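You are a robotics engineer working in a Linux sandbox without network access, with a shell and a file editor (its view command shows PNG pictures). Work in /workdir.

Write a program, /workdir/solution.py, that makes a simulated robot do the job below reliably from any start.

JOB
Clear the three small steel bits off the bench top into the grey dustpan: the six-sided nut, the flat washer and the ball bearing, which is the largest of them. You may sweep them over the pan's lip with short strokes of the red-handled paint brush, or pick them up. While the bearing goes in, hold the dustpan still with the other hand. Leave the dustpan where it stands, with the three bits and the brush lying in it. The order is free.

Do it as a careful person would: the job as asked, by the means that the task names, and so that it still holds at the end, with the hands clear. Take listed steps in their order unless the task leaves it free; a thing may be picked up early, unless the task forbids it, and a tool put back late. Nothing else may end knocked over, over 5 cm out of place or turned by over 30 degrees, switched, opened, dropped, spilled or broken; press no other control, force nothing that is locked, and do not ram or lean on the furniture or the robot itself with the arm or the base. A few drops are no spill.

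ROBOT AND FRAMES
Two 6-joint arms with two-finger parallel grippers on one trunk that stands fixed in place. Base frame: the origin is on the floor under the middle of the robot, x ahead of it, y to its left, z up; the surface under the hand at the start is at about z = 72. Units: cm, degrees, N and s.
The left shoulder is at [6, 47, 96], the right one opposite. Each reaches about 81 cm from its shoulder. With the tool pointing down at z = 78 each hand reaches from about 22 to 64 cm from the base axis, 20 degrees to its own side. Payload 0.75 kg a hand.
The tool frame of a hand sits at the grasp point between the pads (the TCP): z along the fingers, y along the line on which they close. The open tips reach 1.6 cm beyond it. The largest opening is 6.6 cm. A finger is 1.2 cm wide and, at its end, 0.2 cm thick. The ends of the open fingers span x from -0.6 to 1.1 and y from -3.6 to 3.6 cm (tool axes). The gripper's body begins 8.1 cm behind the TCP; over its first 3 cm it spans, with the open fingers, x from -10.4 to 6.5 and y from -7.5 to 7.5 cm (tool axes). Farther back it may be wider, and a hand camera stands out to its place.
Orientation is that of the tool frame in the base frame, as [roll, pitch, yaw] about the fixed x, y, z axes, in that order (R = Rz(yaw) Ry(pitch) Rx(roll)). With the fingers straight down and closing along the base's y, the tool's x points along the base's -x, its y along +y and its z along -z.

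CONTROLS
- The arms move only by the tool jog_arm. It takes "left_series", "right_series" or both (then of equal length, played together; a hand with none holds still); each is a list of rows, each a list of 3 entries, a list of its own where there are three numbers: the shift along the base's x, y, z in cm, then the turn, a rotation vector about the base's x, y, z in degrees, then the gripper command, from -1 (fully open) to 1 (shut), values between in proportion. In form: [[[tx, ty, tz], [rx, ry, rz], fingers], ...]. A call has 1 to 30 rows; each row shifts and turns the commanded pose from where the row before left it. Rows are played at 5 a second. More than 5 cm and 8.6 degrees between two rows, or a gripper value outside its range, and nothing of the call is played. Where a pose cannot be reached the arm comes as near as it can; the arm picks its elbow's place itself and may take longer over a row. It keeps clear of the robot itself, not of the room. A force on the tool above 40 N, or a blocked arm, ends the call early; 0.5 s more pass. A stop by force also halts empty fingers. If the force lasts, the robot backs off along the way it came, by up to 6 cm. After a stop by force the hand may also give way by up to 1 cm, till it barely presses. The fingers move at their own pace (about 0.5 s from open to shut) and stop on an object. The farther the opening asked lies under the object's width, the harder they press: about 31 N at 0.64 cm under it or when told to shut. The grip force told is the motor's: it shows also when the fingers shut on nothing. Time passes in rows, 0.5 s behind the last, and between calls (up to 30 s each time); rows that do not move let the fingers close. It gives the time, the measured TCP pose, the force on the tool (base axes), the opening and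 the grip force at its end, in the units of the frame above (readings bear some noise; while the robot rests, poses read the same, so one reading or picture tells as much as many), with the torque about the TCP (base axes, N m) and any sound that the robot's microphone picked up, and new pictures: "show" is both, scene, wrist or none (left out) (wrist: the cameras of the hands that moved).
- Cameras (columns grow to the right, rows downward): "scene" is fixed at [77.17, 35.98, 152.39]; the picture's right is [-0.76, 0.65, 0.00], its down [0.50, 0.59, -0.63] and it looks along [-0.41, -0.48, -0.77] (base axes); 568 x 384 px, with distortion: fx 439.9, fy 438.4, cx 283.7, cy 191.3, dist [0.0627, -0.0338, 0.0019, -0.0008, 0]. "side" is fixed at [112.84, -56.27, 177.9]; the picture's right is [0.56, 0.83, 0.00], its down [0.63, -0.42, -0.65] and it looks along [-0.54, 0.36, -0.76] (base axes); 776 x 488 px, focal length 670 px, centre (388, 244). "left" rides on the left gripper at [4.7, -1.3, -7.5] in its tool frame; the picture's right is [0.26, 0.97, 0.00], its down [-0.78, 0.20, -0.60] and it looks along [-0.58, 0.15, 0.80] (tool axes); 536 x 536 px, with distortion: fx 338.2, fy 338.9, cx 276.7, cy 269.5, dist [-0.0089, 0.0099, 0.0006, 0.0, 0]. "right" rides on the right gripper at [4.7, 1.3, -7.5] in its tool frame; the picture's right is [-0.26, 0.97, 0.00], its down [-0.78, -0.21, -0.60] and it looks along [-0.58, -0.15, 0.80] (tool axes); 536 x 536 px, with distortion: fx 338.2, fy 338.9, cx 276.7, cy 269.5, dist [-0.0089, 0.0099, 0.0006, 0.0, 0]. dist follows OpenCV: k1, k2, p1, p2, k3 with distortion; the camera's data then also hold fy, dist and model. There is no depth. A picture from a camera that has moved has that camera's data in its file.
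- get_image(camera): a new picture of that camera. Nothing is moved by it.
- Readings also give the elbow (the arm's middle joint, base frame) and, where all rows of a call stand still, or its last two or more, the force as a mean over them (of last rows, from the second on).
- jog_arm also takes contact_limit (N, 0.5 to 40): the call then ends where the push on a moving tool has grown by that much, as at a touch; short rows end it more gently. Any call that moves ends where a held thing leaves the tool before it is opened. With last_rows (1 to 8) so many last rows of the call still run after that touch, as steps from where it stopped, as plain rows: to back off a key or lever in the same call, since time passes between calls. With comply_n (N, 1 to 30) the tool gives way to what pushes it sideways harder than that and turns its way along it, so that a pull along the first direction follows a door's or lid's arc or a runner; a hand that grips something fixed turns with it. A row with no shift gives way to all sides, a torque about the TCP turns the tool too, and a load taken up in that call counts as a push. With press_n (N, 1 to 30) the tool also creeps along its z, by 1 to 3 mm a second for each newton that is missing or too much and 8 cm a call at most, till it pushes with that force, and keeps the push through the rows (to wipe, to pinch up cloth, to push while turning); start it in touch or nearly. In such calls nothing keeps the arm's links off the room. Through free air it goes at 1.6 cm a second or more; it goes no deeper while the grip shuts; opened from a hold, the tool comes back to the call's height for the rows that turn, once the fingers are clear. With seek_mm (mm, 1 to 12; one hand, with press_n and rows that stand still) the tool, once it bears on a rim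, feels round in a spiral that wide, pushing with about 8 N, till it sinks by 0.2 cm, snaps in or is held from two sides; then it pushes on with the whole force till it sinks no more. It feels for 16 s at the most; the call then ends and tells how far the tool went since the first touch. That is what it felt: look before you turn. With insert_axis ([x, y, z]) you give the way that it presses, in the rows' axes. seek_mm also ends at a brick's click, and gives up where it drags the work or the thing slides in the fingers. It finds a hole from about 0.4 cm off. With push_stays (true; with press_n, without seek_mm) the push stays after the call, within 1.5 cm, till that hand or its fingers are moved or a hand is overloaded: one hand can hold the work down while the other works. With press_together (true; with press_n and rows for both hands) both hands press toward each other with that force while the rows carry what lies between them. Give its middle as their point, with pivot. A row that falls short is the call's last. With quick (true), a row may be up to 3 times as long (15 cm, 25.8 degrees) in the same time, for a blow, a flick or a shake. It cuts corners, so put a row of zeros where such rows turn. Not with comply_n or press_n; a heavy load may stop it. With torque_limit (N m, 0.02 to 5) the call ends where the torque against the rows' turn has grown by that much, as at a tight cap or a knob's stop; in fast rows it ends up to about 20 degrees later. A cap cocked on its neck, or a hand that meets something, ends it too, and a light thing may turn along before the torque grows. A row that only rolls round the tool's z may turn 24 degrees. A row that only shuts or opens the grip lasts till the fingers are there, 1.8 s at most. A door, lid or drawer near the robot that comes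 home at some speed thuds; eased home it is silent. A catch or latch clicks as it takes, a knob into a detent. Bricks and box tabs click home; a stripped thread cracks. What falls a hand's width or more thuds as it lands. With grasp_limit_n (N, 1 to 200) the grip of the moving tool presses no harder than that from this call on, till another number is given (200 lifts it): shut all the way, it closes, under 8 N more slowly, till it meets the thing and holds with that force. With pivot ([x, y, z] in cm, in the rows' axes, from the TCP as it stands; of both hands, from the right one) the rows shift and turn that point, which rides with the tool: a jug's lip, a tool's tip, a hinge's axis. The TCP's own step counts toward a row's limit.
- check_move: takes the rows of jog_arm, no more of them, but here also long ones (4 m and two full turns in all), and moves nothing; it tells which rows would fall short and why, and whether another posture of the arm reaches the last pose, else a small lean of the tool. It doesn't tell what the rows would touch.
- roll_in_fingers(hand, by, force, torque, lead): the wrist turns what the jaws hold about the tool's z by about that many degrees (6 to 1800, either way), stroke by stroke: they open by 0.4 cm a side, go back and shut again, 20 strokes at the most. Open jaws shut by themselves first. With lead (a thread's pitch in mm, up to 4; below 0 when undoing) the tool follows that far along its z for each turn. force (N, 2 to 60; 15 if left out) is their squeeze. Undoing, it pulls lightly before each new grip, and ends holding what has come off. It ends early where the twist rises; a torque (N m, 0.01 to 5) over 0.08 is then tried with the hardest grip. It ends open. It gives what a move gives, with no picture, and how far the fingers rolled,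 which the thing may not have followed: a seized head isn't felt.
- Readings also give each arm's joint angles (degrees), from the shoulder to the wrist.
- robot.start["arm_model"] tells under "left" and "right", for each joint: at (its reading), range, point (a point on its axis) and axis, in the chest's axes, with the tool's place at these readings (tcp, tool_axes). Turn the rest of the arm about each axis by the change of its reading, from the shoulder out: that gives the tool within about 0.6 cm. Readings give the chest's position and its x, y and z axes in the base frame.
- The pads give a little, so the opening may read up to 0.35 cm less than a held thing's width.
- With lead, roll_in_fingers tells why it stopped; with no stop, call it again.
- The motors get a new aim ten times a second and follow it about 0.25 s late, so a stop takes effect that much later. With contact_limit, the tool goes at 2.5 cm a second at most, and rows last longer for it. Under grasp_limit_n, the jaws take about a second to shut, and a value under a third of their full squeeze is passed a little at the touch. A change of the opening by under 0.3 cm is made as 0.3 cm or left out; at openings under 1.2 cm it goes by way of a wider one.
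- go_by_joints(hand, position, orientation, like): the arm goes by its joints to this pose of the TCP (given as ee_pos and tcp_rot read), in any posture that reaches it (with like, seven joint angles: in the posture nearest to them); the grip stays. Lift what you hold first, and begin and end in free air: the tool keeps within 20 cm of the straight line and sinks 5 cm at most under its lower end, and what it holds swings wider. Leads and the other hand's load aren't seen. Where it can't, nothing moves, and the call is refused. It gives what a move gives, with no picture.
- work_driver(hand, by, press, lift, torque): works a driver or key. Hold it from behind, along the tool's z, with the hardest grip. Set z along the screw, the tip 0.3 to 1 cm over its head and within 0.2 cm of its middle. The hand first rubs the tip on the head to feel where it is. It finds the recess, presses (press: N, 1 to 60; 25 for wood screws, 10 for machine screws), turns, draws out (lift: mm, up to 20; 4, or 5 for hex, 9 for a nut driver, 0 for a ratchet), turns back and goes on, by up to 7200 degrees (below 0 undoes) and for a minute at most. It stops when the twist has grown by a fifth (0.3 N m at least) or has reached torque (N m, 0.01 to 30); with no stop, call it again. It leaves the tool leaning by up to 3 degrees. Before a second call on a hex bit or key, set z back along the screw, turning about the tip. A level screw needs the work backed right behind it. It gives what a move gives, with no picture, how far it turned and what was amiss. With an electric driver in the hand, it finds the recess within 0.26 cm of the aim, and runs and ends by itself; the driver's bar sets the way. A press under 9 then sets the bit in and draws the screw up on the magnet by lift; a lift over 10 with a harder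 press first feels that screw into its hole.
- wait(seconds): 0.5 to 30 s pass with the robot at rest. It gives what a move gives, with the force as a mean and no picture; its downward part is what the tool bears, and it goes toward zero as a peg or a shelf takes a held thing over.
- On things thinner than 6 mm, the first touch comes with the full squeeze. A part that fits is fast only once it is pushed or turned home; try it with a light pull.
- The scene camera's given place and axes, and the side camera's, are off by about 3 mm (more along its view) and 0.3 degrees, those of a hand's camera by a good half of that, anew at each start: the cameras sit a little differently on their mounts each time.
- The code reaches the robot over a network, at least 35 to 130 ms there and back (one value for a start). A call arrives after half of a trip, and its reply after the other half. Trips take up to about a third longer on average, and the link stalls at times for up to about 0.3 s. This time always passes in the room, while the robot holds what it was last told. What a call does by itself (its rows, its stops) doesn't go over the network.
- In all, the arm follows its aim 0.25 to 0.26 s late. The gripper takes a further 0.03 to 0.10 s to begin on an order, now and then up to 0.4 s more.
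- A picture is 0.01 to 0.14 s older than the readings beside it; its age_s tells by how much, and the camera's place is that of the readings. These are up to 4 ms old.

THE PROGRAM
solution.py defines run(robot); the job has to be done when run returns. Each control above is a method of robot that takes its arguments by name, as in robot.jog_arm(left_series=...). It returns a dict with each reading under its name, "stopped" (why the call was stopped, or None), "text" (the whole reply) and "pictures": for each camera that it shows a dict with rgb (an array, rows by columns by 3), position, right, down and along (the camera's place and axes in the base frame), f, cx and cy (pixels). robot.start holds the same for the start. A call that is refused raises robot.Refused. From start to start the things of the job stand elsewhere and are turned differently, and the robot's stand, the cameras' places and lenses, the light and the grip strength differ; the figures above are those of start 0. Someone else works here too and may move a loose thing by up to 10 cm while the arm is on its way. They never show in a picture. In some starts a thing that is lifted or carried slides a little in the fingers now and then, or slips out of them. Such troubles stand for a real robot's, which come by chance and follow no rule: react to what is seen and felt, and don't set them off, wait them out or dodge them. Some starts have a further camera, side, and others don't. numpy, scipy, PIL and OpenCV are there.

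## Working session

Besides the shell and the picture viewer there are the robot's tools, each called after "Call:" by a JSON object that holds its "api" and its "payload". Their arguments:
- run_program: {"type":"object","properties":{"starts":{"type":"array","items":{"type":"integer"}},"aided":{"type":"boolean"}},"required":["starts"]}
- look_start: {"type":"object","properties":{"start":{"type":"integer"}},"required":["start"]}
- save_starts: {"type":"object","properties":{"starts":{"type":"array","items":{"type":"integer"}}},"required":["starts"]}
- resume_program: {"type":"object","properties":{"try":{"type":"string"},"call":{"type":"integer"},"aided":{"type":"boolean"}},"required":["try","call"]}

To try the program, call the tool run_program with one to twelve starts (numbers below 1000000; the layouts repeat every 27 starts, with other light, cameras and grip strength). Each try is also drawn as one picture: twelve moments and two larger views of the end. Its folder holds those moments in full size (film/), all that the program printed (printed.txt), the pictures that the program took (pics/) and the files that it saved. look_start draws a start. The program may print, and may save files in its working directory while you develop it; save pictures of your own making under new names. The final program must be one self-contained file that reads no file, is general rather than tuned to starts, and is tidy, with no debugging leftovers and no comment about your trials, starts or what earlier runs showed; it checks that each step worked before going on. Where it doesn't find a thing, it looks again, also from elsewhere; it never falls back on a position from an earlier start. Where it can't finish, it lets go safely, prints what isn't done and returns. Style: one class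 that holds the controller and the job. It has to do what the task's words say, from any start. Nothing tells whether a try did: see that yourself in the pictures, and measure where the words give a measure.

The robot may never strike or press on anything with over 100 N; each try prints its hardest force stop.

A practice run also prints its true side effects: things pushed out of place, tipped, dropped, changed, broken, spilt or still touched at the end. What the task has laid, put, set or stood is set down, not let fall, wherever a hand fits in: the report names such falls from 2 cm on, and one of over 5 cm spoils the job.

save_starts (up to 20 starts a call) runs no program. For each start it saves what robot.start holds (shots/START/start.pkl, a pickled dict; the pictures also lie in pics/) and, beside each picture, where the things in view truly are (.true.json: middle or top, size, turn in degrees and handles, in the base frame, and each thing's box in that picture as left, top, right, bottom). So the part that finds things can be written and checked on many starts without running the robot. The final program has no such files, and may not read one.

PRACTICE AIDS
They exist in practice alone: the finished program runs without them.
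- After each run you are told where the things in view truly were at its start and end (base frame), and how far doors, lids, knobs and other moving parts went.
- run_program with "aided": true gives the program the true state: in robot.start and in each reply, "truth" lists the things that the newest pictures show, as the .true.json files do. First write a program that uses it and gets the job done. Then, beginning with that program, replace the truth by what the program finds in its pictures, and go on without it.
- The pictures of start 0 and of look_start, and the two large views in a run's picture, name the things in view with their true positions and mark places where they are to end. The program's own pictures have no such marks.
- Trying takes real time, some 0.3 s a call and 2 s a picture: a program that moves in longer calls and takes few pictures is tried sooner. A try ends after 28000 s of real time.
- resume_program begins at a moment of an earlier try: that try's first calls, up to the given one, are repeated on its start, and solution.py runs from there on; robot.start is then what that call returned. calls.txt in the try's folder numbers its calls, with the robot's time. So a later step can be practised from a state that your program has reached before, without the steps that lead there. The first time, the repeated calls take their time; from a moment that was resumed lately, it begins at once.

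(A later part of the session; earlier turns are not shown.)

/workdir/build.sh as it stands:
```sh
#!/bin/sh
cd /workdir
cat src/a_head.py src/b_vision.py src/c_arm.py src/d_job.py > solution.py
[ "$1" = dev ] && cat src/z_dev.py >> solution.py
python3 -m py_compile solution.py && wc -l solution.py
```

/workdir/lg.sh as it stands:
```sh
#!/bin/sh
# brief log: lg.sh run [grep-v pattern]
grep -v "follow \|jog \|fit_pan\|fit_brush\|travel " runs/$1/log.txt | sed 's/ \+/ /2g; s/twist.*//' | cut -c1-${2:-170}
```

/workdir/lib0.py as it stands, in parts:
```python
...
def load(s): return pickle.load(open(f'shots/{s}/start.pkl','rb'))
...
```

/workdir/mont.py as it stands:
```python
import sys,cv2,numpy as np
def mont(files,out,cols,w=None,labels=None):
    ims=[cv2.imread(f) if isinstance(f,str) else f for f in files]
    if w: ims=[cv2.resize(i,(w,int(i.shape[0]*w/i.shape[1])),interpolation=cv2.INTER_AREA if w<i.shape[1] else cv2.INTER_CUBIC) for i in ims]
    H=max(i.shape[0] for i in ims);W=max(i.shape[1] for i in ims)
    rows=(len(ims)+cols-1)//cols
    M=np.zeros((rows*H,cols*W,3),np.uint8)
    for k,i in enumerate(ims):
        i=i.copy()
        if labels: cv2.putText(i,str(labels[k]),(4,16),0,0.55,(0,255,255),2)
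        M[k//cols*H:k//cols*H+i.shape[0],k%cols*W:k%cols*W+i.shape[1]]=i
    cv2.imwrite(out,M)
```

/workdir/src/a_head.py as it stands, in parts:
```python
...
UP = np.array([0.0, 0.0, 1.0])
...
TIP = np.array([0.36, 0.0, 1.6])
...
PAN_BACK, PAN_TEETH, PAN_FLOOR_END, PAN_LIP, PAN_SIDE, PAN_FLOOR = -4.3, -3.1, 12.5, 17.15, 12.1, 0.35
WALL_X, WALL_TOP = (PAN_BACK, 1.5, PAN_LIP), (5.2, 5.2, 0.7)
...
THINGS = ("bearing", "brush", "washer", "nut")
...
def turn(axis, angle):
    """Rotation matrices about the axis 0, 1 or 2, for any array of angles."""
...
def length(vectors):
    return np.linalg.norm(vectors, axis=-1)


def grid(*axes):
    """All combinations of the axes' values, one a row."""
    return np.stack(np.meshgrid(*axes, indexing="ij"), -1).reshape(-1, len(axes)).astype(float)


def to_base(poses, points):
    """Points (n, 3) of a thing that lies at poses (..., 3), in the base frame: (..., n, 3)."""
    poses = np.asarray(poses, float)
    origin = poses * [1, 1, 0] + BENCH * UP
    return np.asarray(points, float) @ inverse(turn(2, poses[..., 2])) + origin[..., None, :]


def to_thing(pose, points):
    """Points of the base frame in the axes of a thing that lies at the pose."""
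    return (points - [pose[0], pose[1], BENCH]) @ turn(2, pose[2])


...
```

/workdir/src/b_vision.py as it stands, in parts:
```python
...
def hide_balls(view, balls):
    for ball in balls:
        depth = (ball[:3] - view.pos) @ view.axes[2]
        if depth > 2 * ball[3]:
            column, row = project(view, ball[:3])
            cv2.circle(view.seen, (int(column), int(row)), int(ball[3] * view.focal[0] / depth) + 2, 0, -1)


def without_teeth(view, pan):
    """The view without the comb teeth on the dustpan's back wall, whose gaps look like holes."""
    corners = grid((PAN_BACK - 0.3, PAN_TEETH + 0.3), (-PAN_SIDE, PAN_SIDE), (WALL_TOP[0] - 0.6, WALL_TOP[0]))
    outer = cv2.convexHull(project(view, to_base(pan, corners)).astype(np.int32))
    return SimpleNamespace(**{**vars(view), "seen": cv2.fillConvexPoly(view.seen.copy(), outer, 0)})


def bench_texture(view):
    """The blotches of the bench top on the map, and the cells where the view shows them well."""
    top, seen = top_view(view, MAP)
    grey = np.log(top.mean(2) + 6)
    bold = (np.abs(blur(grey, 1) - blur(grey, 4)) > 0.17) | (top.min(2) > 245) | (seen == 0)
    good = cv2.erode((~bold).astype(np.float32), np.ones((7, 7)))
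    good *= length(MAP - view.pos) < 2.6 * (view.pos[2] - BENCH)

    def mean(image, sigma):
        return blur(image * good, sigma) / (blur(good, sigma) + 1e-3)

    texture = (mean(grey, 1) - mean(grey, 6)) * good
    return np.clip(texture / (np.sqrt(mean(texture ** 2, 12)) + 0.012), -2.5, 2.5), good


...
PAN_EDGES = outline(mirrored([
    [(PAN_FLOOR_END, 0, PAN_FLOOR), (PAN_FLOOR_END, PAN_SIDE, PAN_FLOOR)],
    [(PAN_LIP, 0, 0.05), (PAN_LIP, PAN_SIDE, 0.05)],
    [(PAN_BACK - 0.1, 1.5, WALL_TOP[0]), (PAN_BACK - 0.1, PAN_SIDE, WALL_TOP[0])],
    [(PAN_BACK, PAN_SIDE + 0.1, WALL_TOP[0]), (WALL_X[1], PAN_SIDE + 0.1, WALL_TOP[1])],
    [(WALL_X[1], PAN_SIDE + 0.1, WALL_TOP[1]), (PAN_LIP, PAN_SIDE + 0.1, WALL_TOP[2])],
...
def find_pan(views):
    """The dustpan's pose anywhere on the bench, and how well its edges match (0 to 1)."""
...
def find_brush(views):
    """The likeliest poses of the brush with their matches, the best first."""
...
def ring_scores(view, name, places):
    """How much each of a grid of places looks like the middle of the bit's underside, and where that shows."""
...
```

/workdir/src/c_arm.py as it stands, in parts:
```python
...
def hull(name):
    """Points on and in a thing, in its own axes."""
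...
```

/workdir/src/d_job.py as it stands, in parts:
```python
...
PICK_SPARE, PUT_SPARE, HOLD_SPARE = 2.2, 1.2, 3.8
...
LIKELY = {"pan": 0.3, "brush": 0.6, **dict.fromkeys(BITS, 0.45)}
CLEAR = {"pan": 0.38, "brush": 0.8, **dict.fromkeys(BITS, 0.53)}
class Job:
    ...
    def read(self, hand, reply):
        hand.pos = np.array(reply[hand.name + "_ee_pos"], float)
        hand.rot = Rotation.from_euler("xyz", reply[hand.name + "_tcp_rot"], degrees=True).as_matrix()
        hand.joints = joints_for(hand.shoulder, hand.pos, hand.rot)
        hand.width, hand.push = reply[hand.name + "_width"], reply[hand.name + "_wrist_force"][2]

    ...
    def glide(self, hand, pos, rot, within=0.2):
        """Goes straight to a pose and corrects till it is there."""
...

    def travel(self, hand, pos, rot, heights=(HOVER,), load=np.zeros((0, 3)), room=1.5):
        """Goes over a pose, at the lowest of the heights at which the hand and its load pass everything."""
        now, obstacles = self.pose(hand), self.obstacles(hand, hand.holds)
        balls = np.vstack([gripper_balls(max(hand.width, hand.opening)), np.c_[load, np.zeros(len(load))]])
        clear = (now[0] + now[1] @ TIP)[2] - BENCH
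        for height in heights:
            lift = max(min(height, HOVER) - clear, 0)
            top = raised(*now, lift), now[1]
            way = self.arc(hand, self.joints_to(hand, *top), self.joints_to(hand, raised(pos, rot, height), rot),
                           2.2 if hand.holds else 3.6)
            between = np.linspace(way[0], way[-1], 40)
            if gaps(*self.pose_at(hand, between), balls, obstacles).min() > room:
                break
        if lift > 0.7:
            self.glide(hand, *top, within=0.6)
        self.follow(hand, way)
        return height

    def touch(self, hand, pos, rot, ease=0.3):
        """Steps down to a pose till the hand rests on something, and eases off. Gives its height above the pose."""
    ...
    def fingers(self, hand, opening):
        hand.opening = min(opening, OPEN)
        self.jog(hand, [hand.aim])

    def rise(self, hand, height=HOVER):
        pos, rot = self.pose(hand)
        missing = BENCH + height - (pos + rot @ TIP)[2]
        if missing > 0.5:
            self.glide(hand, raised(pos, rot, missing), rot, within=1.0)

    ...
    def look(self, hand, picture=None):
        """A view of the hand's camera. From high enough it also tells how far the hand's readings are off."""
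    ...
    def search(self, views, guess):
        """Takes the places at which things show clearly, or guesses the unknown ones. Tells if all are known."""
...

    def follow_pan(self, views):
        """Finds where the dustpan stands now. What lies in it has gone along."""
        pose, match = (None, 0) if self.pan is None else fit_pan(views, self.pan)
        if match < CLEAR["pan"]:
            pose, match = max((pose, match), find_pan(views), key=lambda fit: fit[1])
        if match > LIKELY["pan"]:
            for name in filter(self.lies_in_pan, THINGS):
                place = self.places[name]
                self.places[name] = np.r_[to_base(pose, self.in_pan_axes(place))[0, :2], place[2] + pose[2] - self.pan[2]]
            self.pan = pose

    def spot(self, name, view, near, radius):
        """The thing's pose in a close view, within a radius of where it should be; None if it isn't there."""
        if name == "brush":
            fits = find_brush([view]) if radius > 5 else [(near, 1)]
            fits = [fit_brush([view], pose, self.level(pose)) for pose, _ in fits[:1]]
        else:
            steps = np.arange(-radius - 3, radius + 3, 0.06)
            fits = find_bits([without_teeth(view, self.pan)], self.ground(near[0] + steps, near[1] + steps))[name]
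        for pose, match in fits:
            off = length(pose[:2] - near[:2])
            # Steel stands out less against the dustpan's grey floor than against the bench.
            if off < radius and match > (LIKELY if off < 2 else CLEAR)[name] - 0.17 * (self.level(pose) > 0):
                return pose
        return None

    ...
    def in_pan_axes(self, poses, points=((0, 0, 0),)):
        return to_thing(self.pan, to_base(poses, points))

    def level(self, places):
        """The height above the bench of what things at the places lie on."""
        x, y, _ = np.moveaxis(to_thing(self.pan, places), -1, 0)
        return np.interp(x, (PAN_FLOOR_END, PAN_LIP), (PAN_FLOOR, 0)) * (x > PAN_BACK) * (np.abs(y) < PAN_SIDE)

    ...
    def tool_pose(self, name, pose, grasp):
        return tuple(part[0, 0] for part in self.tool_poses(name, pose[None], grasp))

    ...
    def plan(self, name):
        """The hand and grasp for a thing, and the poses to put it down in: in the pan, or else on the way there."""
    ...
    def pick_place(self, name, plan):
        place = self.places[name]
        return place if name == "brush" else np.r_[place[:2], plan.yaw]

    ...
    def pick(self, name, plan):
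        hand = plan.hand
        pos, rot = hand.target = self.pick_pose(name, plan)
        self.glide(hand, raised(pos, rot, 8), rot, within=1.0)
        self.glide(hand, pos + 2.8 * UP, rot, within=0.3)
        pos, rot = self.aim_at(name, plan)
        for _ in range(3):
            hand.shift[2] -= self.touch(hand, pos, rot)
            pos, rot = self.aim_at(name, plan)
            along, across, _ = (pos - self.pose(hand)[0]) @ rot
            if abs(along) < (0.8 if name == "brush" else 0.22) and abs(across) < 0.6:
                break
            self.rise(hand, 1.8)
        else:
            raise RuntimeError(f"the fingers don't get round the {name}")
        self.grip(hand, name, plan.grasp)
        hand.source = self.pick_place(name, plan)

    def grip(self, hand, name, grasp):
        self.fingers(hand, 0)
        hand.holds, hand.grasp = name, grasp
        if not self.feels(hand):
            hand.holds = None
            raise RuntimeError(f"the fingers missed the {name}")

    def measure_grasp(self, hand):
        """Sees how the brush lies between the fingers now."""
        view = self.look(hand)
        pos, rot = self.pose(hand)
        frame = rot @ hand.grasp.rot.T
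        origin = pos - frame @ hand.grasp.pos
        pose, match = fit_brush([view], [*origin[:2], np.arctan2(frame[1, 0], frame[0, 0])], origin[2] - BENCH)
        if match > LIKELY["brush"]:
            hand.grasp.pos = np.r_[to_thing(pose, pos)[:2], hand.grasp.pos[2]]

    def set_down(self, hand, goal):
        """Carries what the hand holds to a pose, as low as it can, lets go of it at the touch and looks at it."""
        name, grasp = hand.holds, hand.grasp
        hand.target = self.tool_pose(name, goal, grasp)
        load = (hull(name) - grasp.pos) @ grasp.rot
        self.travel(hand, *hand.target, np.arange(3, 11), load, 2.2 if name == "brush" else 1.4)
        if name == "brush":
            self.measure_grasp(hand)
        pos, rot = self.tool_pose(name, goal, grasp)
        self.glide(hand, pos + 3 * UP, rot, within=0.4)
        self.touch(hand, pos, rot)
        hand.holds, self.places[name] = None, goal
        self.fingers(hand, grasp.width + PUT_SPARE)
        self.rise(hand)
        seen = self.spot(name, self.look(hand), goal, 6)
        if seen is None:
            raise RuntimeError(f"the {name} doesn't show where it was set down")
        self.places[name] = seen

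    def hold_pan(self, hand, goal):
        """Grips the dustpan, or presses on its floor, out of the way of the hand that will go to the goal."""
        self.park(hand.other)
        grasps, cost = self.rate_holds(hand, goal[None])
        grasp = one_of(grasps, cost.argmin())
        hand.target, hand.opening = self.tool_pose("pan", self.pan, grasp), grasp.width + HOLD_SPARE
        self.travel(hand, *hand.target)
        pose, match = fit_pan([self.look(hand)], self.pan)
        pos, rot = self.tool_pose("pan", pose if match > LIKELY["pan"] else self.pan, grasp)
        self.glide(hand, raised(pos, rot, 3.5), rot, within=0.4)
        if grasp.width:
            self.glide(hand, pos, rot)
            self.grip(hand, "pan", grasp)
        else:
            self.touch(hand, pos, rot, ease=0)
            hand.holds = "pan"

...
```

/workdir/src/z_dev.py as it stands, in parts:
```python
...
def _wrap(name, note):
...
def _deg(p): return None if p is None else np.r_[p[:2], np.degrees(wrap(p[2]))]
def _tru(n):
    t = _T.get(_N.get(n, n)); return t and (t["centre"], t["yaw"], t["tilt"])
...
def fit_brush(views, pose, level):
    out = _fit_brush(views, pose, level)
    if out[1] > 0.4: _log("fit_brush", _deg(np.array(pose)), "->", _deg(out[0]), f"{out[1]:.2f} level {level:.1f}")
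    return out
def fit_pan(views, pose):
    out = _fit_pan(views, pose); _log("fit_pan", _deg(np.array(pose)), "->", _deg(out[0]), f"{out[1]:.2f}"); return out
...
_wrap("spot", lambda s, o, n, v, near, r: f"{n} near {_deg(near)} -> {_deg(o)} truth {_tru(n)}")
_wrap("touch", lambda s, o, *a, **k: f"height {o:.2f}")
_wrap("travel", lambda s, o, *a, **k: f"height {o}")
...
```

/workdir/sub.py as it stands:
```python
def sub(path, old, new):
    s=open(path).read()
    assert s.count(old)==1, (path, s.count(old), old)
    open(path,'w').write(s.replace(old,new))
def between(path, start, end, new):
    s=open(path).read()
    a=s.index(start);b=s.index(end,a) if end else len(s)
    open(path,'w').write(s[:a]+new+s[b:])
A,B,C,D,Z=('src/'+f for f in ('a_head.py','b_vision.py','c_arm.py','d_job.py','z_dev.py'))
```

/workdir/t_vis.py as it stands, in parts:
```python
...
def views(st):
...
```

View /workdir/runs/008_start40/film.png

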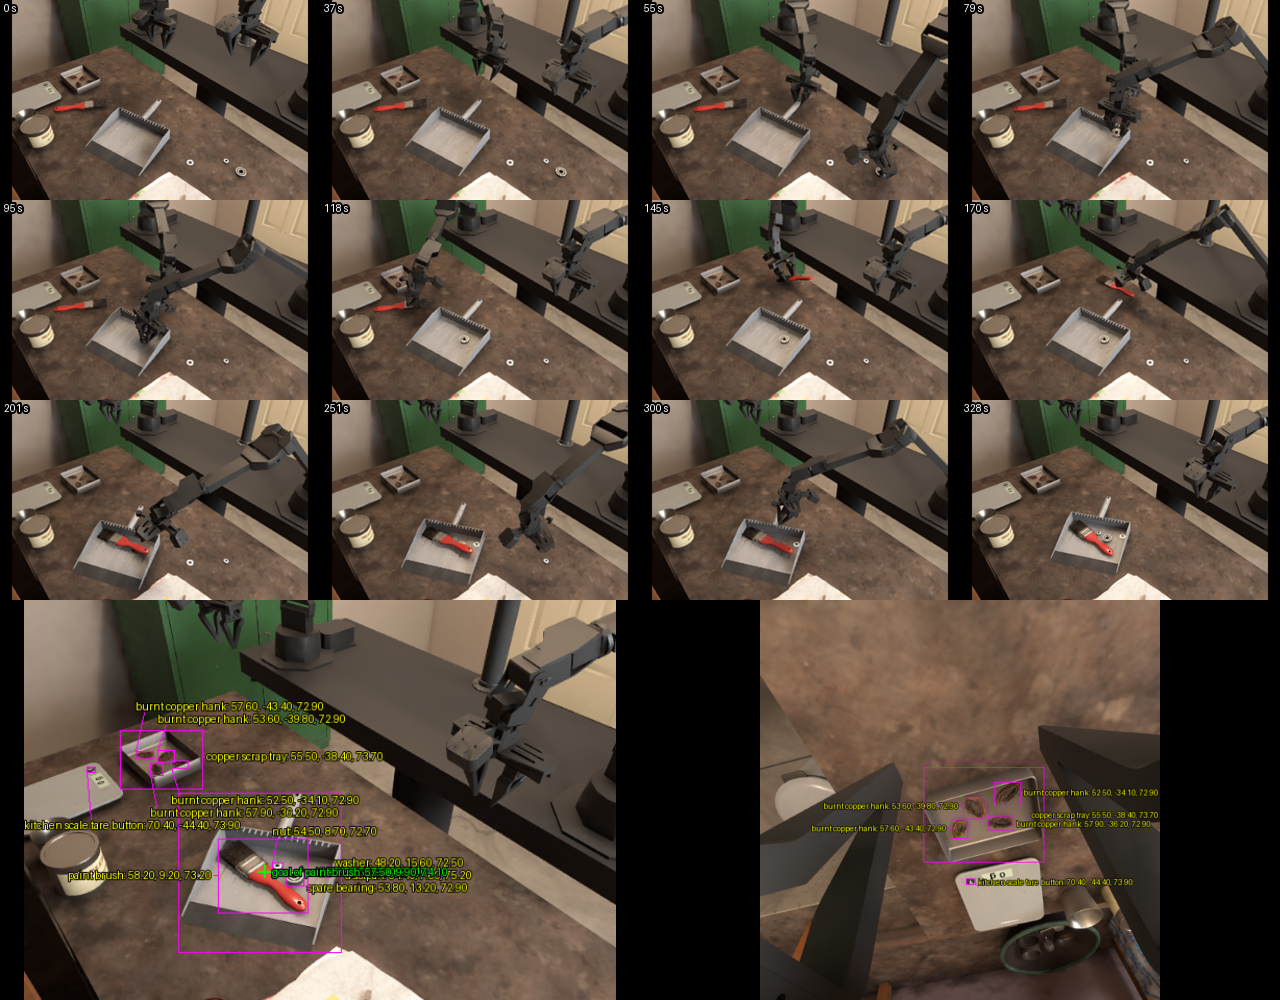

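```bash
cd /workdir && python3 - <<'EOF'
import pickle,cv2
from mont import mont
V=pickle.load(open('runs/008_start40/views.pkl','rb'))
for i in (16,17,18,19,20,23,31): 
    t=V[i]['truth']; print(i,t['dustpan']['centre'],t['dustpan']['yaw'],t['dustpan']['tilt'],'brush',t['paint brush']['centre'],t['paint brush']['yaw'],t['paint brush']['tilt'],t['paint brush']['foot_top_z'])
mont([V[i]['rgb'][...,::-1].copy() for i in (17,18,19)],'v/a.png',3,w=420,labels=[17,18,19])
EOF
grep -A32 "set_down  \[call 125" runs/008_start40/log.txt | sed 's/ \+/ /2g; s/sag \[[^]]*\]//' | cut -c1-150
```

```text
16 [54.2, 7.7, 75.2] 18.0 0 brush [30.2, -11.4, 72.8] -80.0 0 [72.0, 73.7]
17 [54.2, 7.7, 75.2] 18.0 0 brush [30.2, -11.4, 72.8] -80.0 0 [72.0, 73.7]
18 [61.6, 10.9, 75.2] 35.0 0 brush [60.7, 14.6, 82.1] -72.0 27 [76.3, 87.8]
19 [61.2, 9.5, 75.2] 32.0 0 brush [62.0, 9.4, 73.7] -71.0 6 [71.7, 75.8]
20 [61.2, 9.5, 75.2] 32.0 0 brush [62.0, 9.4, 73.7] -71.0 6 [71.7, 75.8]
23 [58.8, 9.4, 75.2] 35.0 0 brush [60.4, 9.8, 73.7] -73.0 6 [71.7, 75.8]
31 [54.4, 7.6, 75.2] 36.0 0 brush [58.2, 9.2, 73.2] -84.0 1 [72.3, 74.1]
  > set_down [call 125 t=181.1]
    follow l n7 at [28.32 -1.24 81.39] miss [-0. -0.12 -0.82] 0.7  F[8.4, -15.3, -9.4] w2.34
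    follow l n1 at [28.14 -1. 82.16] miss [-0.18 0.12 -0.05] 0.6  F[7.3, -16.4, -6.8] w2.34
    follow l n18 at [59.04 19.57 83.72] miss [ 0.4 -0.24 0.93] 1.8  F[-21.6, 8.2, -0.1] w2.3
    travel height 9
    look #18 l z83.4 REGFAIL shift [-0.12 1.51 0.36] twist [-1.16 -1.09 -0.12]
    fit_brush [ 60.34 15.65 -72.07] -> [ 60.24 15.9 -66.74] 0.79 level 10.4
    follow l n6 at [60.77 15.19 76.93] miss [0.12 0.46 0.14] 0.8  F[-24.9, 13.7, 4.8] w2.24
    follow l n1 at [60.63 14.75 76.72] miss [-0.02 0.02 -0.07] 0.2  F[-25.8, 14.3, 4.3] w2.24
    > touch [call 131 t=191.8]
      follow l n1 at [60.63 14.64 75.41] miss [-0.02 -0.09 0.02] 0.6  F[-19.8, 11.9, 6.5] w2.22
      follow l n2 at [60.57 14.47 74.81] miss [-0.08 -0.26 0.12] 0.6  F[8.3, -2.7, 4.8] w2.22
      jog [60.55 14.49 74.64] push 3.9 w2.22
      jog [60.54 14.49 74.59] push 8.5 w2.22
      jog [60.53 14.49 74.58] push 11.1 w2.22
      jog [60.54 14.48 74.58] push 9.0 w2.22
    touch height 0.79
    fingers l 3.3 -> 3.33 at [60.53 14.44 74.61] F[16.0, -7.8, -1.9] 0.1
    follow l n8 at [58.34 19.57 83.68] miss [-0.28 -0.49 -1.02] 0.9  F[21.7, -9.7, -6.4] w3.33
    follow l n1 at [58.53 20.12 84.66] miss [-0.09 0.06 -0.04] 0.2  F[24.2, -8.8, -6.1] w3.33
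    look #19 l z84.3 REGFAIL shift [-0.12 1.51 0.36] twist [-1.16 -1.09 -0.12]
    fit_brush [ 61.54 10.48 -70. ] -> [ 61.69 10.43 -70. ] 0.91 level 0.0
    fit_brush [ 58.46 19.12 110. ] -> [ 58.51 19.12 110. ] 0.60 level 0.0
    fit_brush [ 61.2 10. 160. ] -> [ 61.8 9.95 150.89] 0.62 level 0.0
    fit_brush [ 59.6 18. -140. ] -> [ 59. 19.3 -152.66] 0.57 level 0.0
    fit_brush [ 61.69 10.43 -70. ] -> [ 61.64 10.53 -70. ] 0.93 level 0.3
    spot brush near [ 61.51 10.97 -72.01] -> [ 61.64 10.53 -70. ] truth ([62.0, 9.4, 73.7], -71.0, 6)
> put_away washer [call 141 t=202.2]
  > sight washer [call 141 t=202.2]
    plan washer left cost 11.0 direct True tilt 0 w2.4 yaw 340 goal [2.1 9.6]
    follow l n19 at [48.39 31.47 85.46] miss [-0.05 -0.31 0.36] 2.4  F[16.4, -6.8, -4.9] w4.62
    travel height 11.5
    look #20 l z85.1 reg shift [-0.32 0.8 -0.01] twist [-2.81 -0.47 -0.85]
```

View /workdir/v/a.png

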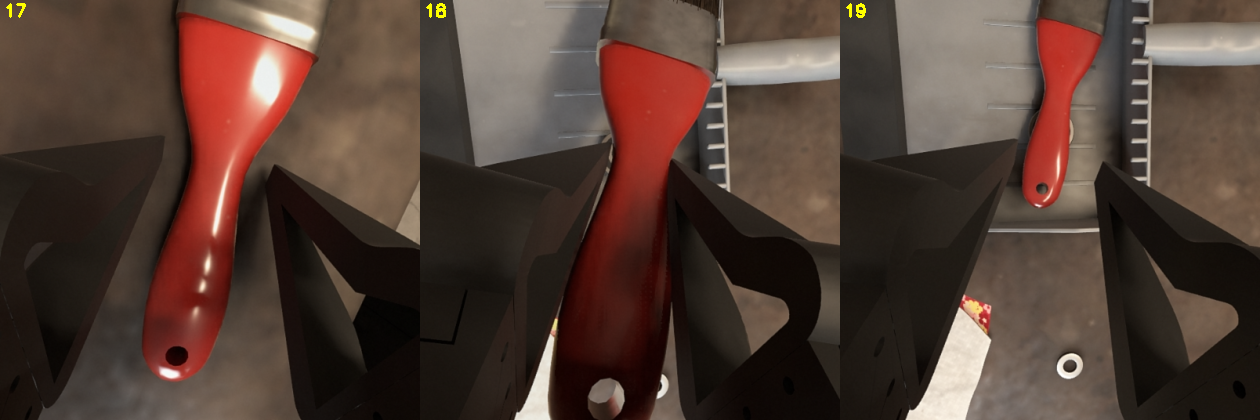

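```bash
cd /workdir && python3 - <<'EOF'
import pickle,glob,re
for r in sorted(glob.glob('runs/00[678]*')):
    try: V=pickle.load(open(r+'/views.pkl','rb'))
    except: continue
    g=re.findall(r'grip brush (\[.*?\]) tilt (\d+) w ([\d.]+)',open(r+'/log.txt').read())
    print(r[5:],g,[(i,v['truth']['paint brush']['tilt'],v['truth']['paint brush']['foot_top_z']) for i,v in enumerate(V) if v['truth']['paint brush']['centre'][2]>74])
EOF
./lg.sh 008_start62 170 | grep -v "> touch\|plan \|look " | sed -n '/put_away brush/,/put_away nut/p' | cut -c1-150 | sed 's/stopped in row/row/; s/the commanded pose.*//' | head -90
```

```text
006_start15 [] [(7, 2, [81.2, 83.2])]
007_start0 [] [(7, 1, [81.1, 83.1])]
007_start19 [] [(7, 3, [79.4, 81.7])]
007_start8 [] [(7, 1, [82.0, 84.1]), (12, 9, [80.8, 83.5])]
008_start40 [('[3.98 0.   1.5 ]', '25', '4.99'), ('[-4.09  0.    1.44]', '30', '2.46')] [(13, 28, [71.6, 83.6]), (18, 27, [76.3, 87.8])]
008_start43 [] []
008_start45 [('[-3.14  0.    1.6 ]', '0', '2.23')] [(16, 1, [78.5, 80.4])]
008_start46 [('[-3.04  0.    1.59]', '10', '2.3')] [(12, 2, [79.3, 81.6])]
008_start60 [('[3.98 0.   1.3 ]', '40', '5.0')] [(15, 29, [77.3, 89.8])]
008_start62 [('[-3.86  0.    1.6 ]', '0', '2.23'), ('[-3.86  0.    1.6 ]', '0', '2.29'), ('[-4.08  0.    1.5 ]', '25', '2.29')] [(28, 1, [79.9, 81.8]), (33, 4, [81.5, 83.9])]
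> put_away brush [call 69 t=140.8]
  > sight brush [call 69 t=140.8]
    spot brush near [ 43.65 -12.45 176.05] -> [ 43.57 -12.46 175.9 ] truth ([43.7, -11.6, 72.8], 176.0, 0)
  > pick brush [call 72 t=149.3]
    spot brush near [ 43.57 -12.46 175.9 ] -> [ 43.62 -12.46 175.44] truth ([43.7, -11.6, 72.8], 176.0, 0)
    touch height 0.41
    spot brush near [ 43.62 -12.46 175.44] -> [ 43.42 -12.36 175.44] truth ([43.7, -11.6, 72.8], 176.0, 0)
    fingers r 0.0 -> 2.23 at [ 47.34 -12.91 73.6 ] F[-8.4, -6.7, 6.0] 32.7
    grip brush [-3.86 0. 1.6 ] tilt 0 w 2.23
  choose_goal [ 30. -10. -100.] in pan [-18.73 -22.9 ]
  > set_down [call 83 t=159.3]
    TEXT row 7 (right hand): the held thing left the tool; 
    ! set_down the right hand's move ended early (row 7 (right hand): the held thing left the tool; 
  ! put_away the right hand's move ended early (row 7 (right hand): the held thing left the tool; 
  fingers r 2.4 -> 2.4 at [ 42.58 -10. 76.86] F[-3.6, -4.4, -1.3] 0.1
  spot brush near [ 42.13 -10.05 0. ] -> [ 41.32 -11.94 -169.54] truth ([41.5, -11.1, 72.8], -170.0, 0)
> put_away brush [call 89 t=167.0]
  > sight brush [call 89 t=167.0]
    spot brush near [ 41.32 -11.94 -169.54] -> [ 41.42 -11.89 -170. ] truth ([41.5, -11.1, 72.8], -170.0, 0)
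  > pick brush [call 91 t=170.7]
    spot brush near [ 41.42 -11.89 -170. ] -> [ 41.42 -11.94 -170.46] truth ([41.5, -11.1, 72.8], -170.0, 0)
    touch height 0.43
    spot brush near [ 41.42 -11.94 -170.46] -> [ 41.12 -11.94 -170.46] truth ([41.5, -11.1, 72.8], -170.0, 0)
    fingers r 0.0 -> 2.29 at [ 45.36 -11.34 73.61] F[-5.8, -5.5, 10.8] 32.5
    grip brush [-3.86 0. 1.6 ] tilt 0 w 2.29
  choose_goal [ 30. -4. -80.] in pan [-19.28 -16.93]
  > set_down [call 104 t=182.8]
    touch height 0.12
    fingers r 3.3 -> 3.27 at [29.25 0.71 73.73] F[1.0, 0.7, 5.9] 0.0
    spot brush near [ 30. -4. -80.] -> [ 29.64 -3.43 -81.03] truth ([30.4, -2.8, 72.8], -81.0, 0)
> put_away brush [call 123 t=205.9]
  > sight brush [call 123 t=205.9]
    spot brush near [ 29.64 -3.43 -81.03] -> [ 29.54 -3.18 -81.55] truth ([30.4, -2.8, 72.8], -81.0, 0)
  > pick brush [call 126 t=214.2]
    spot brush near [ 29.54 -3.18 -81.55] -> [ 29.59 -3.38 -81.55] truth ([30.4, -2.8, 72.8], -81.0, 0)
    touch height 0.20
    spot brush near [ 29.59 -3.38 -81.55] -> [ 29.64 -3.73 -81.55] truth ([30.4, -2.8, 72.8], -81.0, 0)
    fingers l 0.0 -> 2.29 at [29.23 0.55 73.43] F[-7.1, 11.2, 6.0] 32.6
    grip brush [-4.08 0. 1.5 ] tilt 25 w 2.29
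  choose_goal [ 58.73 10.34 -87.79] in pan [8. 0.]
  > set_down [call 140 t=226.4]
    touch height 0.13
    fingers l 3.3 -> 3.24 at [59.09 14.47 73.99] F[4.0, -0.7, 7.0] 0.1
    spot brush near [ 58.73 10.34 -87.79] -> [ 59.84 10.82 -84.53] truth ([60.3, 11.0, 73.2], -84.0, 1)
> put_away washer [call 160 t=249.8]
  > sight washer [call 160 t=249.8]
    bits bearing: washer:52.5/39.5=0.86 nut:62.5/29.4=0.33
    spot washer near [52.4 39.6 0. ] -> [52.54 39.5 0. ] truth ([52.8, 39.6, 72.1], 34.0, 0)
  > pick washer [call 162 t=256.4]
    bits bearing: washer: nut:
    spot washer near [52.54 39.5 0. ] -> None truth ([52.0, 45.2, 72.1], 28.0, 0)
    ! pick the washer isn't under the hand any more
  ! put_away the washer isn't under the hand any more
> put_away washer [call 168 t=264.6]
  > sight washer [call 168 t=264.6]
    bits bearing: washer:51.7/45.1=0.84 nut:64.0/39.0=0.28
    spot washer near [52.54 39.5 0. ] -> [51.72 45.1 0. ] truth ([52.0, 45.2, 72.1], 28.0, 0)
    bits bearing: washer:51.7/45.1=0.87 nut:64.3/39.2=0.30
    spot washer near [51.72 45.1 0. ] -> [51.68 45.12 0. ] truth ([52.0, 45.2, 72.1], 28.0, 0)
  > pick washer [call 172 t=272.3]
    bits bearing: washer:51.7/45.3=0.77 nut:
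    spot washer near [51.68 45.12 0. ] -> [51.72 45.34 0. ] truth ([52.0, 45.2, 72.1], 28.0, 0)
    touch height 0.54
    bits bearing: washer:51.8/45.3=0.84 nut:
    spot washer near [51.72 45.34 0. ] -> [51.76 45.26 0. ] truth ([52.0, 45.2, 72.1], 28.0, 0)
    fingers l 0.0 -> 2.21 at [52.23 45.81 73.54] F[7.9, 0.1, 5.9] 33.1
    grip washer [0.58 0. 1.54] tilt 20 w 2.21
  choose_goal [ 53.94 9.58 154.71] in pan [ 3.3 -1.2]
  > set_down [call 185 t=285.0]
    TEXT row 19 (left hand): the held thing left the tool; 
    ! set_down the left hand's move ended early (row 19 (left hand): the held thing left the tool; 
  ! put_away the left hand's move ended early (row 19 (left hand): the held thing left the tool; 
  fingers l 2.4 -> 2.4 at [55.74 38.06 80.54] F[4.7, -1.3, 1.5] 0.0
  bits bearing: washer:55.0/38.9=0.84 nut:66.9/49.8=0.35,71.3/29.4=0.34,68.3/36.4=0.33
  spot washer near [55.29 37.99 0. ] -> [54.95 38.91 0. ] truth ([55.2, 39.0, 72.1], -2.0, 180)
> put_away washer [call 191 t=295.2]
  > sight washer [call 191 t=295.2]
    bits bearing: washer:54.9/38.9=0.79,64.6/39.4=0.27,68.8/36.9=0.26 nut:63.8/39.2=0.27,54.2/28.7=0.27,69.6/38.6=0.26
    spot washer near [54.95 38.91 0. ] -> [54.91 38.93 0. ] truth ([55.2, 39.0, 72.1], -2.0, 180)
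  > pick washer [call 193 t=298.3]
    bits bearing: washer:55.1/39.1=0.74 nut:
    spot washer near [54.91 38.93 0. ] -> [55.07 39.15 0. ] truth ([55.2, 39.0, 72.1], -2.0, 180)
    touch height 0.35
    bits bearing: washer: nut:
    spot washer near [55.07 39.15 0. ] -> None truth ([55.2, 39.0, 72.1], -2.0, 180)
    ! pick the washer isn't under the hand any more
  ! put_away the washer isn't under the hand any more
> put_away washer [call 206 t=312.0]
  > sight washer [call 206 t=312.0]
    bits bearing: washer:55.0/38.8=0.84 nut:68.4/50.6=0.38
```

```bash
cd /workdir && python3 - <<'EOF'
import pickle,cv2,numpy as np
from mont import mont
ims=[];lab=[]
for r,idx in (('008_start40',[13]),('008_start60',[14,15,16]),('007_start8',[12])):
    V=pickle.load(open(f'runs/{r}/views.pkl','rb'))
    for i in idx:
        t=V[i]['truth']['paint brush'];print(r,i,t['centre'],t['handles'],t['tilt'],V[i]['pose'][0].round(1))
        if i in(13,15):ims.append(V[i]['rgb'][...,::-1].copy());lab.append(f'{r[9:]}:{i}')
import re
L=open('runs/008_start62/log.txt').read().split('\n')
k=[j for j,l in enumerate(L) if 'spot washer near [55.07' in l and 'None' in l][0]
i=int(re.search(r'#(\d+)',L[k-2]).group(1));print(L[k-2])
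V=pickle.load(open('runs/008_start62/views.pkl','rb'))
for j in (i-1,i):
    im=V[j]['rgb'][...,::-1].copy();c,_=cv2.findContours((~V[j]['seen']).astype(np.uint8),cv2.RETR_LIST,cv2.CHAIN_APPROX_NONE);cv2.drawContours(im,c,-1,(255,0,255),1)
    ims.append(im);lab.append(f'62:{j}')
mont(ims,'v/a.png',4,w=380,labels=lab)
EOF
grep -n "fit_brush\|spot brush" runs/008_start60/log.txt | head -20 | cut -c1-170
```

```text
008_start40 13 [30.6, -14.2, 77.6] [[29.7, -8.5, 80.4]] 28 [ 31.2 -16.2  77.2]
008_start60 14 [60.7, -23.0, 72.8] [[67.0, -24.1, 72.8]] 0 [ 56.4 -22.4  73.3]
008_start60 15 [54.5, -6.9, 83.6] [[57.0, -1.9, 86.6]] 29 [ 52.8 -10.4  82.9]
008_start60 16 [59.0, 2.8, 73.3] [[61.7, 8.7, 73.4]] 2 [53.6 -8.2 83.5]
007_start8 12 [57.3, 13.6, 82.2] [[57.9, 20.1, 82.2]] 9 [57.1 18.1 82.7]
    look #44 l z73.8 - shift [-0.35 -0.47 -0.02] twist [ 3.77 -0.75 -5.47]
15:  fit_brush [ 60.52 -23.01 170.  ] -> [ 60.72 -23.21 170.  ] 0.93 level 0.0
16:  fit_brush [ 69.88 -24.99 -10.  ] -> [ 69.73 -24.69  -8.11] 0.68 level 0.0
17:  fit_brush [78.8 47.6 50. ] -> [78.95 47.6  48.97] 0.50 level 0.0
18:  fit_brush [  72.86   39.87 -130.  ] -> [  72.96   40.37 -130.97] 0.51 level 0.0
99:    fit_brush [ 60.4 -32.4 -90. ] -> [ 60.2  -32.   -93.78] 0.75 level 0.0
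100:    fit_brush [  60.4  -22.8 -180. ] -> [ 60.75 -23.25 167.8 ] 0.71 level 0.0
101:    fit_brush [ 61.2 -23.6  80. ] -> [ 61.45 -23.4   80.06] 0.53 level 0.0
102:    fit_brush [ 67.33 -17.66  40.  ] -> [ 67.93 -17.61  37.99] 0.59 level 0.0
103:    fit_brush [ 60.2  -32.   -93.78] -> [ 60.15 -32.1  -94.18] 0.76 level 0.0
104:    spot brush near [ 60.72 -23.21 170.  ] -> None truth ([60.7, -23.0, 72.8], 170.0, 0)
115:    fit_brush [ 60.52 -23.01 170.  ] -> [ 60.62 -23.21 170.  ] 0.91 level 0.0
116:    fit_brush [ 69.88 -24.99 -10.  ] -> [ 69.63 -24.74  -9.03] 0.70 level 0.0
117:    fit_brush [78.8 47.6 50. ] -> [79.   47.5  47.99] 0.52 level 0.0
118:    fit_brush [  69.47   45.2  -150.  ] -> [  69.32   45.2  -150.46] 0.51 level 0.0
125:    fit_brush [ 60.4 -23.6 170. ] -> [ 60.7  -23.3  174.64] 0.83 level 0.0
126:    fit_brush [ 68.93 -18.8   30.  ] -> [ 68.73 -18.9   30.  ] 0.60 level 0.0
127:    fit_brush [ 63.94 -31.12 -70.  ] -> [ 62.29 -31.72 -79.74] 0.52 level 0.0
128:    fit_brush [ 69.52 -26.34 -20.  ] -> [ 68.82 -27.59 -30.71] 0.52 level 0.0
129:    fit_brush [ 60.7  -23.3  174.64] -> [ 60.65 -23.25 172.86] 0.84 level 0.0
130:    spot brush near [ 60.62 -23.21 170.  ] -> [ 60.65 -23.25 172.86] truth ([60.7, -23.0, 72.8], 170.0, 0)
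```

View /workdir/v/a.png

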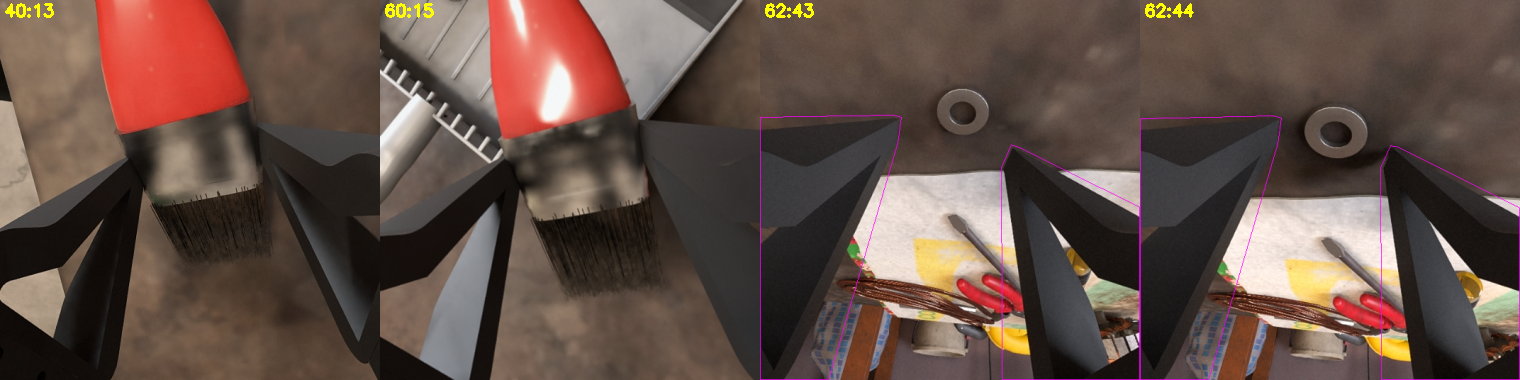

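```bash
cd /workdir && cat vlib.py; cat > t_hang.py <<'EOF'
import pickle,glob,re,sys,numpy as np
np.set_printoptions(precision=1,suppress=True)
for r in sorted(glob.glob(sys.argv[1])):
    try: V=pickle.load(open(r+'/views.pkl','rb'))
    except: continue
    for i,v in enumerate(V):
        t=v['truth'].get('paint brush')
        if t and t['centre'][2]>74:
            out=[]
            for w in (V[i-1],v):
                t=w['truth']['paint brush'];c=np.array(t['centre']);x=c-t['handles'][0];x/=np.linalg.norm(x)
                off=np.r_[np.array(w['truth']['dustpan']['centre'][:2])-w['pan'][:2],0] if 0 else np.r_[np.array(V[4]['truth']['dustpan']['centre'][:2])-V[4]['pan'][:2],0]
                pos,rot=w['pose'];tip=pos+rot@[0.36,0,1.2]+off
                y=np.cross([0,0,1],x);y/=np.linalg.norm(y);z=np.cross(x,y)
                out.append(f"tip {np.array([x,y,z])@(tip-c)} pitch {np.degrees(np.arcsin(x[2])):.0f} tool {np.degrees(np.arcsin(rot[:,2]@x)):.0f}")
            print(r[5:],i,' -> '.join(out))
EOF
python3 t_hang.py "runs/00[678]*"
python3 - <<'EOF'
import pickle,sys
exec(''.join(open('/workdir/src/'+f).read() for f in ('a_head.py','b_vision.py','c_arm.py')))
V=pickle.load(open('/workdir/runs/008_start62/views.pkl','rb'))
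for i in (43,44):
    d=V[i];v=SimpleNamespace(rgb=d['rgb'].astype(np.float32),seen=d['seen'].astype(np.float32),fields={},**{k:d[k] for k in('pos','axes','focal','centre','dist')})
    for dz in (-0.6,-0.3,0,0.3,0.6):
        st=np.arange(-5,5,0.06);P=grid(55.07+st,39.15+st,[72+dz]).reshape(len(st),len(st),3)
        sc,_=ring_scores(v,'washer',P);k=np.unravel_index(sc.argmax(),sc.shape);print(i,dz,P[k].round(2),round(float(sc.max()),2),end=' | ')
    print()
EOF
grep -B16 "look #44" runs/008_start62/log.txt | sed 's/ \+/ /2g; s/sag \[[^]]*\]//' | cut -c1-130
```

```text
from t_plan import *
import pickle,glob
from mont import mont
def runviews(n):
    run=glob.glob(f'runs/{n:03d}_*')[0];out=[]
    for d in pickle.load(open(run+'/views.pkl','rb')):
        v=SimpleNamespace(**d);v.rgb=v.rgb.astype(np.float32);v.seen=v.seen.astype(np.float32);v.fields={};out.append(v)
    return out
def bgr(a): return np.clip(a,0,255).astype(np.uint8)[...,::-1].copy()
006_start15 7 tip [-3.1  0.  -0.4] pitch 0 tool 0 -> tip [-3.2 -0.2 -0.5] pitch 0 tool 0
007_start0 7 tip [-3.4 -0.  -0.4] pitch 0 tool -5 -> tip [-3.5 -0.  -0.4] pitch 0 tool -5
007_start19 7 tip [-3.1 -0.1 -0.3] pitch 0 tool -10 -> tip [-3.3  0.3 -0.4] pitch 1 tool -9
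007_start8 7 tip [-3.7 -0.1 -0.4] pitch 0 tool -0 -> tip [-3.3  1.6 -0.4] pitch -1 tool 4
007_start8 12 tip [-3.5  0.5 -0.3] pitch 0 tool 20 -> tip [-3.5  0.2 -0.5] pitch 0 tool 20
008_start40 13 tip [ 3.3  0.  -0.2] pitch 0 tool -25 -> tip [ 2.6  0.7 -0.2] pitch -26 tool 4
008_start40 18 tip [-3.5  0.1 -0.2] pitch 0 tool 30 -> tip [-3.3  0.2 -0.7] pitch -26 tool 57
008_start45 16 tip [-3.2  0.2 -0.4] pitch 0 tool 0 -> tip [-3.2  0.1 -0.3] pitch 1 tool -1
008_start46 12 tip [-3.4  0.5 -0.3] pitch 0 tool -10 -> tip [-3.6  0.  -0.4] pitch 3 tool -11
008_start60 15 tip [ 2.9 -0.1 -0.2] pitch 0 tool -40 -> tip [ 3.1  0.4 -0.1] pitch -28 tool -7
008_start62 28 tip [-3.6  0.6 -0.4] pitch 0 tool -0 -> tip [-3.4 -0.5 -0.3] pitch 0 tool -1
008_start62 33 tip [-2.8 -0.5 -0.2] pitch 0 tool 25 -> tip [-3.  -0.8 -0.2] pitch -1 tool 27
43 -0.6 [55.41 39.01 71.4 ] 0.54 | 43 -0.3 [55.23 39.13 71.7 ] 0.63 | 43 0 [55.05 39.13 72.  ] 0.72 | 43 0.3 [54.87 39.13 72.3 ] 0.79 | 43 0.6 [54.69 39.13 72.6 ] 0.81 | 
44 -0.6 [55.35 39.19 71.4 ] 0.61 | 44 -0.3 [55.11 39.19 71.7 ] 0.78 | 44 0 [54.87 39.19 72.  ] 0.83 | 44 0.3 [54.63 39.19 72.3 ] 0.78 | 44 0.6 [54.39 39.13 72.6 ] 0.68 | 
  > pick washer [call 193 t=298.3]
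    follow l n3 at [53.09 39.26 82.38] miss [ 0.12 -0.01 0.62] 1.2  F[-15.6, 2.8, 1.9] w4.6
    follow l n4 at [54.83 38.91 76.49] miss [-0.26 0.02 -0.07] 0.2  F[-15.3, 1.3, 5.5] w4.6
    look #43 l z76.2 - shift [-0.35 -0.47 0.33] twist [ 3.77 -0.75 -5.47]
    bits bearing: washer:55.1/39.1=0.74 nut:
    spot washer near [54.91 38.93 0. ] -> [55.07 39.15 0. ] truth ([55.2, 39.0, 72.1], -2.0, 180)
    > touch [call 196 t=302.4]
      follow l n1 at [55.14 39.13 75.27] miss [-0.11 0.02 -0.09] 0.3  F[-14.4, 1.3, 5.9] w4.6
      follow l n2 at [55.3 39.12 74.73] miss [0.05 0.01 0.07] 0.5  F[-11.7, -0.3, 5.9] w4.6
      jog [55.34 39.13 74.56] push 5.6 w4.6
      jog [55.45 39.17 74.43] push 6.0 w4.6
      jog [55.45 39.16 74.26] push 6.1 w4.6
      jog [55.47 39.17 74.13] push 7.6 w4.6
      jog [55.48 39.18 74.11] push 11.4 w4.6
      jog [55.48 39.18 74.11] push 7.9 w4.6
    touch height 0.35
    look #44 l z73.8 - shift [-0.35 -0.47 -0.02] twist [ 3.77 -0.75 -5.47]
```

```bash
cd /workdir && python3 - <<'EOF'
from sub import *
between(B,'def without_teeth','def bench_texture','''def without_teeth(view, pan):
    """The view without the comb teeth on the dustpan's back wall, whose gaps look like holes."""
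    teeth = to_base(pan, grid([(PAN_BACK + PAN_TEETH) / 2], np.arange(-PAN_SIDE, PAN_SIDE, 0.5), [WALL_TOP[0] - 0.2]))
    view = SimpleNamespace(**{**vars(view), "seen": view.seen.copy()})
    hide_balls(view, np.c_[teeth, np.full(len(teeth), 0.8)])
    return view


''')
between(D,'    def measure_grasp','    def hold_pan','''    def set_down(self, hand, goal):
        """Carries what the hand holds to a pose, lets go of it at the touch and looks at it.

        The way is as low as it can be with room for the thing to tip in the fingers.
        """
        name, grasp = hand.holds, hand.grasp
        pos, rot = hand.target = self.tool_pose(name, goal, grasp)
        load = ((hull(name) - grasp.pos) @ grasp.rot - TIP) @ turn(1, [-0.5, 0, 0.5]) + TIP
        self.travel(hand, pos, rot, np.arange(3, 17), load.reshape(-1, 3))
        if self.level(goal) > 0:
            self.check_pan(self.look(hand))
        self.glide(hand, pos + 3 * UP, rot, within=0.4)
        self.touch(hand, pos, rot)
        hand.holds, self.places[name] = None, goal
        self.fingers(hand, grasp.width + PUT_SPARE)
        self.rise(hand)
        view = self.look(hand)
        self.check_pan(view)
        seen = self.spot(name, view, goal, 6)
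        if seen is None:
            raise RuntimeError(f"the {name} doesn't show where it was set down")
        self.places[name] = seen

''')
sub(D,'''        self.grip(hand, name, plan.grasp)
        hand.source = self.pick_place(name, plan)
''','''        hand.source = self.pick_place(name, plan)
        plan.grasp.pos = np.r_[to_thing(hand.source, self.pose(hand)[0])[0], plan.grasp.pos[1:]]
        self.grip(hand, name, plan.grasp)
''')
sub(D,"load=np.zeros((0, 3)), room=1.5):","load=np.zeros((0, 3))):")
sub(D,"balls, obstacles).min() > room:","balls, obstacles).min() > 1.4:")
between(D,'    def follow_pan','    def spot','''    def locate_pan(self, views):
        fit = (None, 0) if self.pan is None else fit_pan(views, self.pan)
        return fit if fit[1] > CLEAR["pan"] else max(fit, find_pan(views), key=lambda fit: fit[1])

    def follow_pan(self, views):
        """Finds where the dustpan stands now. What lies in it has gone along."""
        pose, match = self.locate_pan(views)
        if match > LIKELY["pan"]:
            for name in filter(self.lies_in_pan, THINGS):
                place = self.places[name]
                self.places[name] = np.r_[to_base(pose, self.in_pan_axes(place))[0, :2], place[2] + pose[2] - self.pan[2]]
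            self.pan = pose

    def check_pan(self, view):
        """Makes sure, with a hand's view and the fixed cameras, that the dustpan doesn't stand somewhere else now."""
        views = [view, *map(self.look_fixed, self.fixed)]
        pose, match = self.locate_pan(views)
        if match > CLEAR["pan"] and length(to_base(pose, PAN_EDGES[0]) - to_base(self.pan, PAN_EDGES[0])).max() > 2:
            self.follow_pan(views)
            raise RuntimeError("the dustpan has been moved")

''')
sub(D,'''            fits = find_brush([view]) if radius > 5 else [(near, 1)]
            fits = [fit_brush([view], pose, self.level(pose)) for pose, _ in fits[:1]]
''','''            starts = [near] + [pose for pose, _ in (find_brush([view]) if radius > 5 else [])]
            fits = sorted((fit_brush([view], pose, self.level(pose)) for pose in starts), key=lambda fit: -fit[1])
''')
sub(D,'''        pose, match = fit_pan([self.look(hand)], self.pan)
''','''        view = self.look(hand)
        self.check_pan(view)
        pose, match = fit_pan([view], self.pan)
''')
sub(Z,'_wrap("touch",','''_wrap("locate_pan", lambda s, o, v: f"{_deg(o[0])} {o[1]:.2f} was {_deg(s.pan)} truth {_tru('dustpan')}")
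_wrap("touch",''')
EOF
./build.sh dev; cat > summ.py <<'EOF'
"""Brief figures for the runs that match a glob."""
import sys,glob,re,pickle,numpy as np
np.set_printoptions(precision=1,suppress=True)
N={'bearing':'spare bearing','washer':'washer','nut':'nut','brush':'paint brush'}
for r in sorted(glob.glob('runs/'+sys.argv[1]+'*'),key=lambda r:int(r.split('start')[1])):
    V=pickle.load(open(r+'/views.pkl','rb'));L=open(r+'/log.txt').read()
    P=[v['truth']['dustpan'] for v in V if 'dustpan' in v['truth']]
    d=max(np.hypot(*np.subtract(p['centre'][:2],P[0]['centre'][:2])) for p in P) if P else -1
    a=max(abs((p['yaw']-P[0]['yaw']+180)%360-180) for p in P) if P else -1
    hold=re.findall(r'grip pan (\[.*?\]) tilt (\d+) w ([\d.]+)',L)
    pm=[float(x) for x in re.findall(r'locate_pan \[.*?\] ([\d.]+)',L)]
    print(r[5:],f'L{int(r.split("start")[1])%27} pan {d:.1f}cm {a:.0f}deg hold',[re.sub(' +',' ',h[0])+h[2] for h in hold],f'panmatch {min(pm):.2f}-{max(pm):.2f}','regfail',L.count('REGFAIL'),'/',L.count(' reg '),'tours',L.count('> tour'),'touch',np.array([float(x) for x in re.findall(r'touch height (\S+)',L)]).round(1).__abs__().max())
EOF
```

```text
1343 solution.py
```

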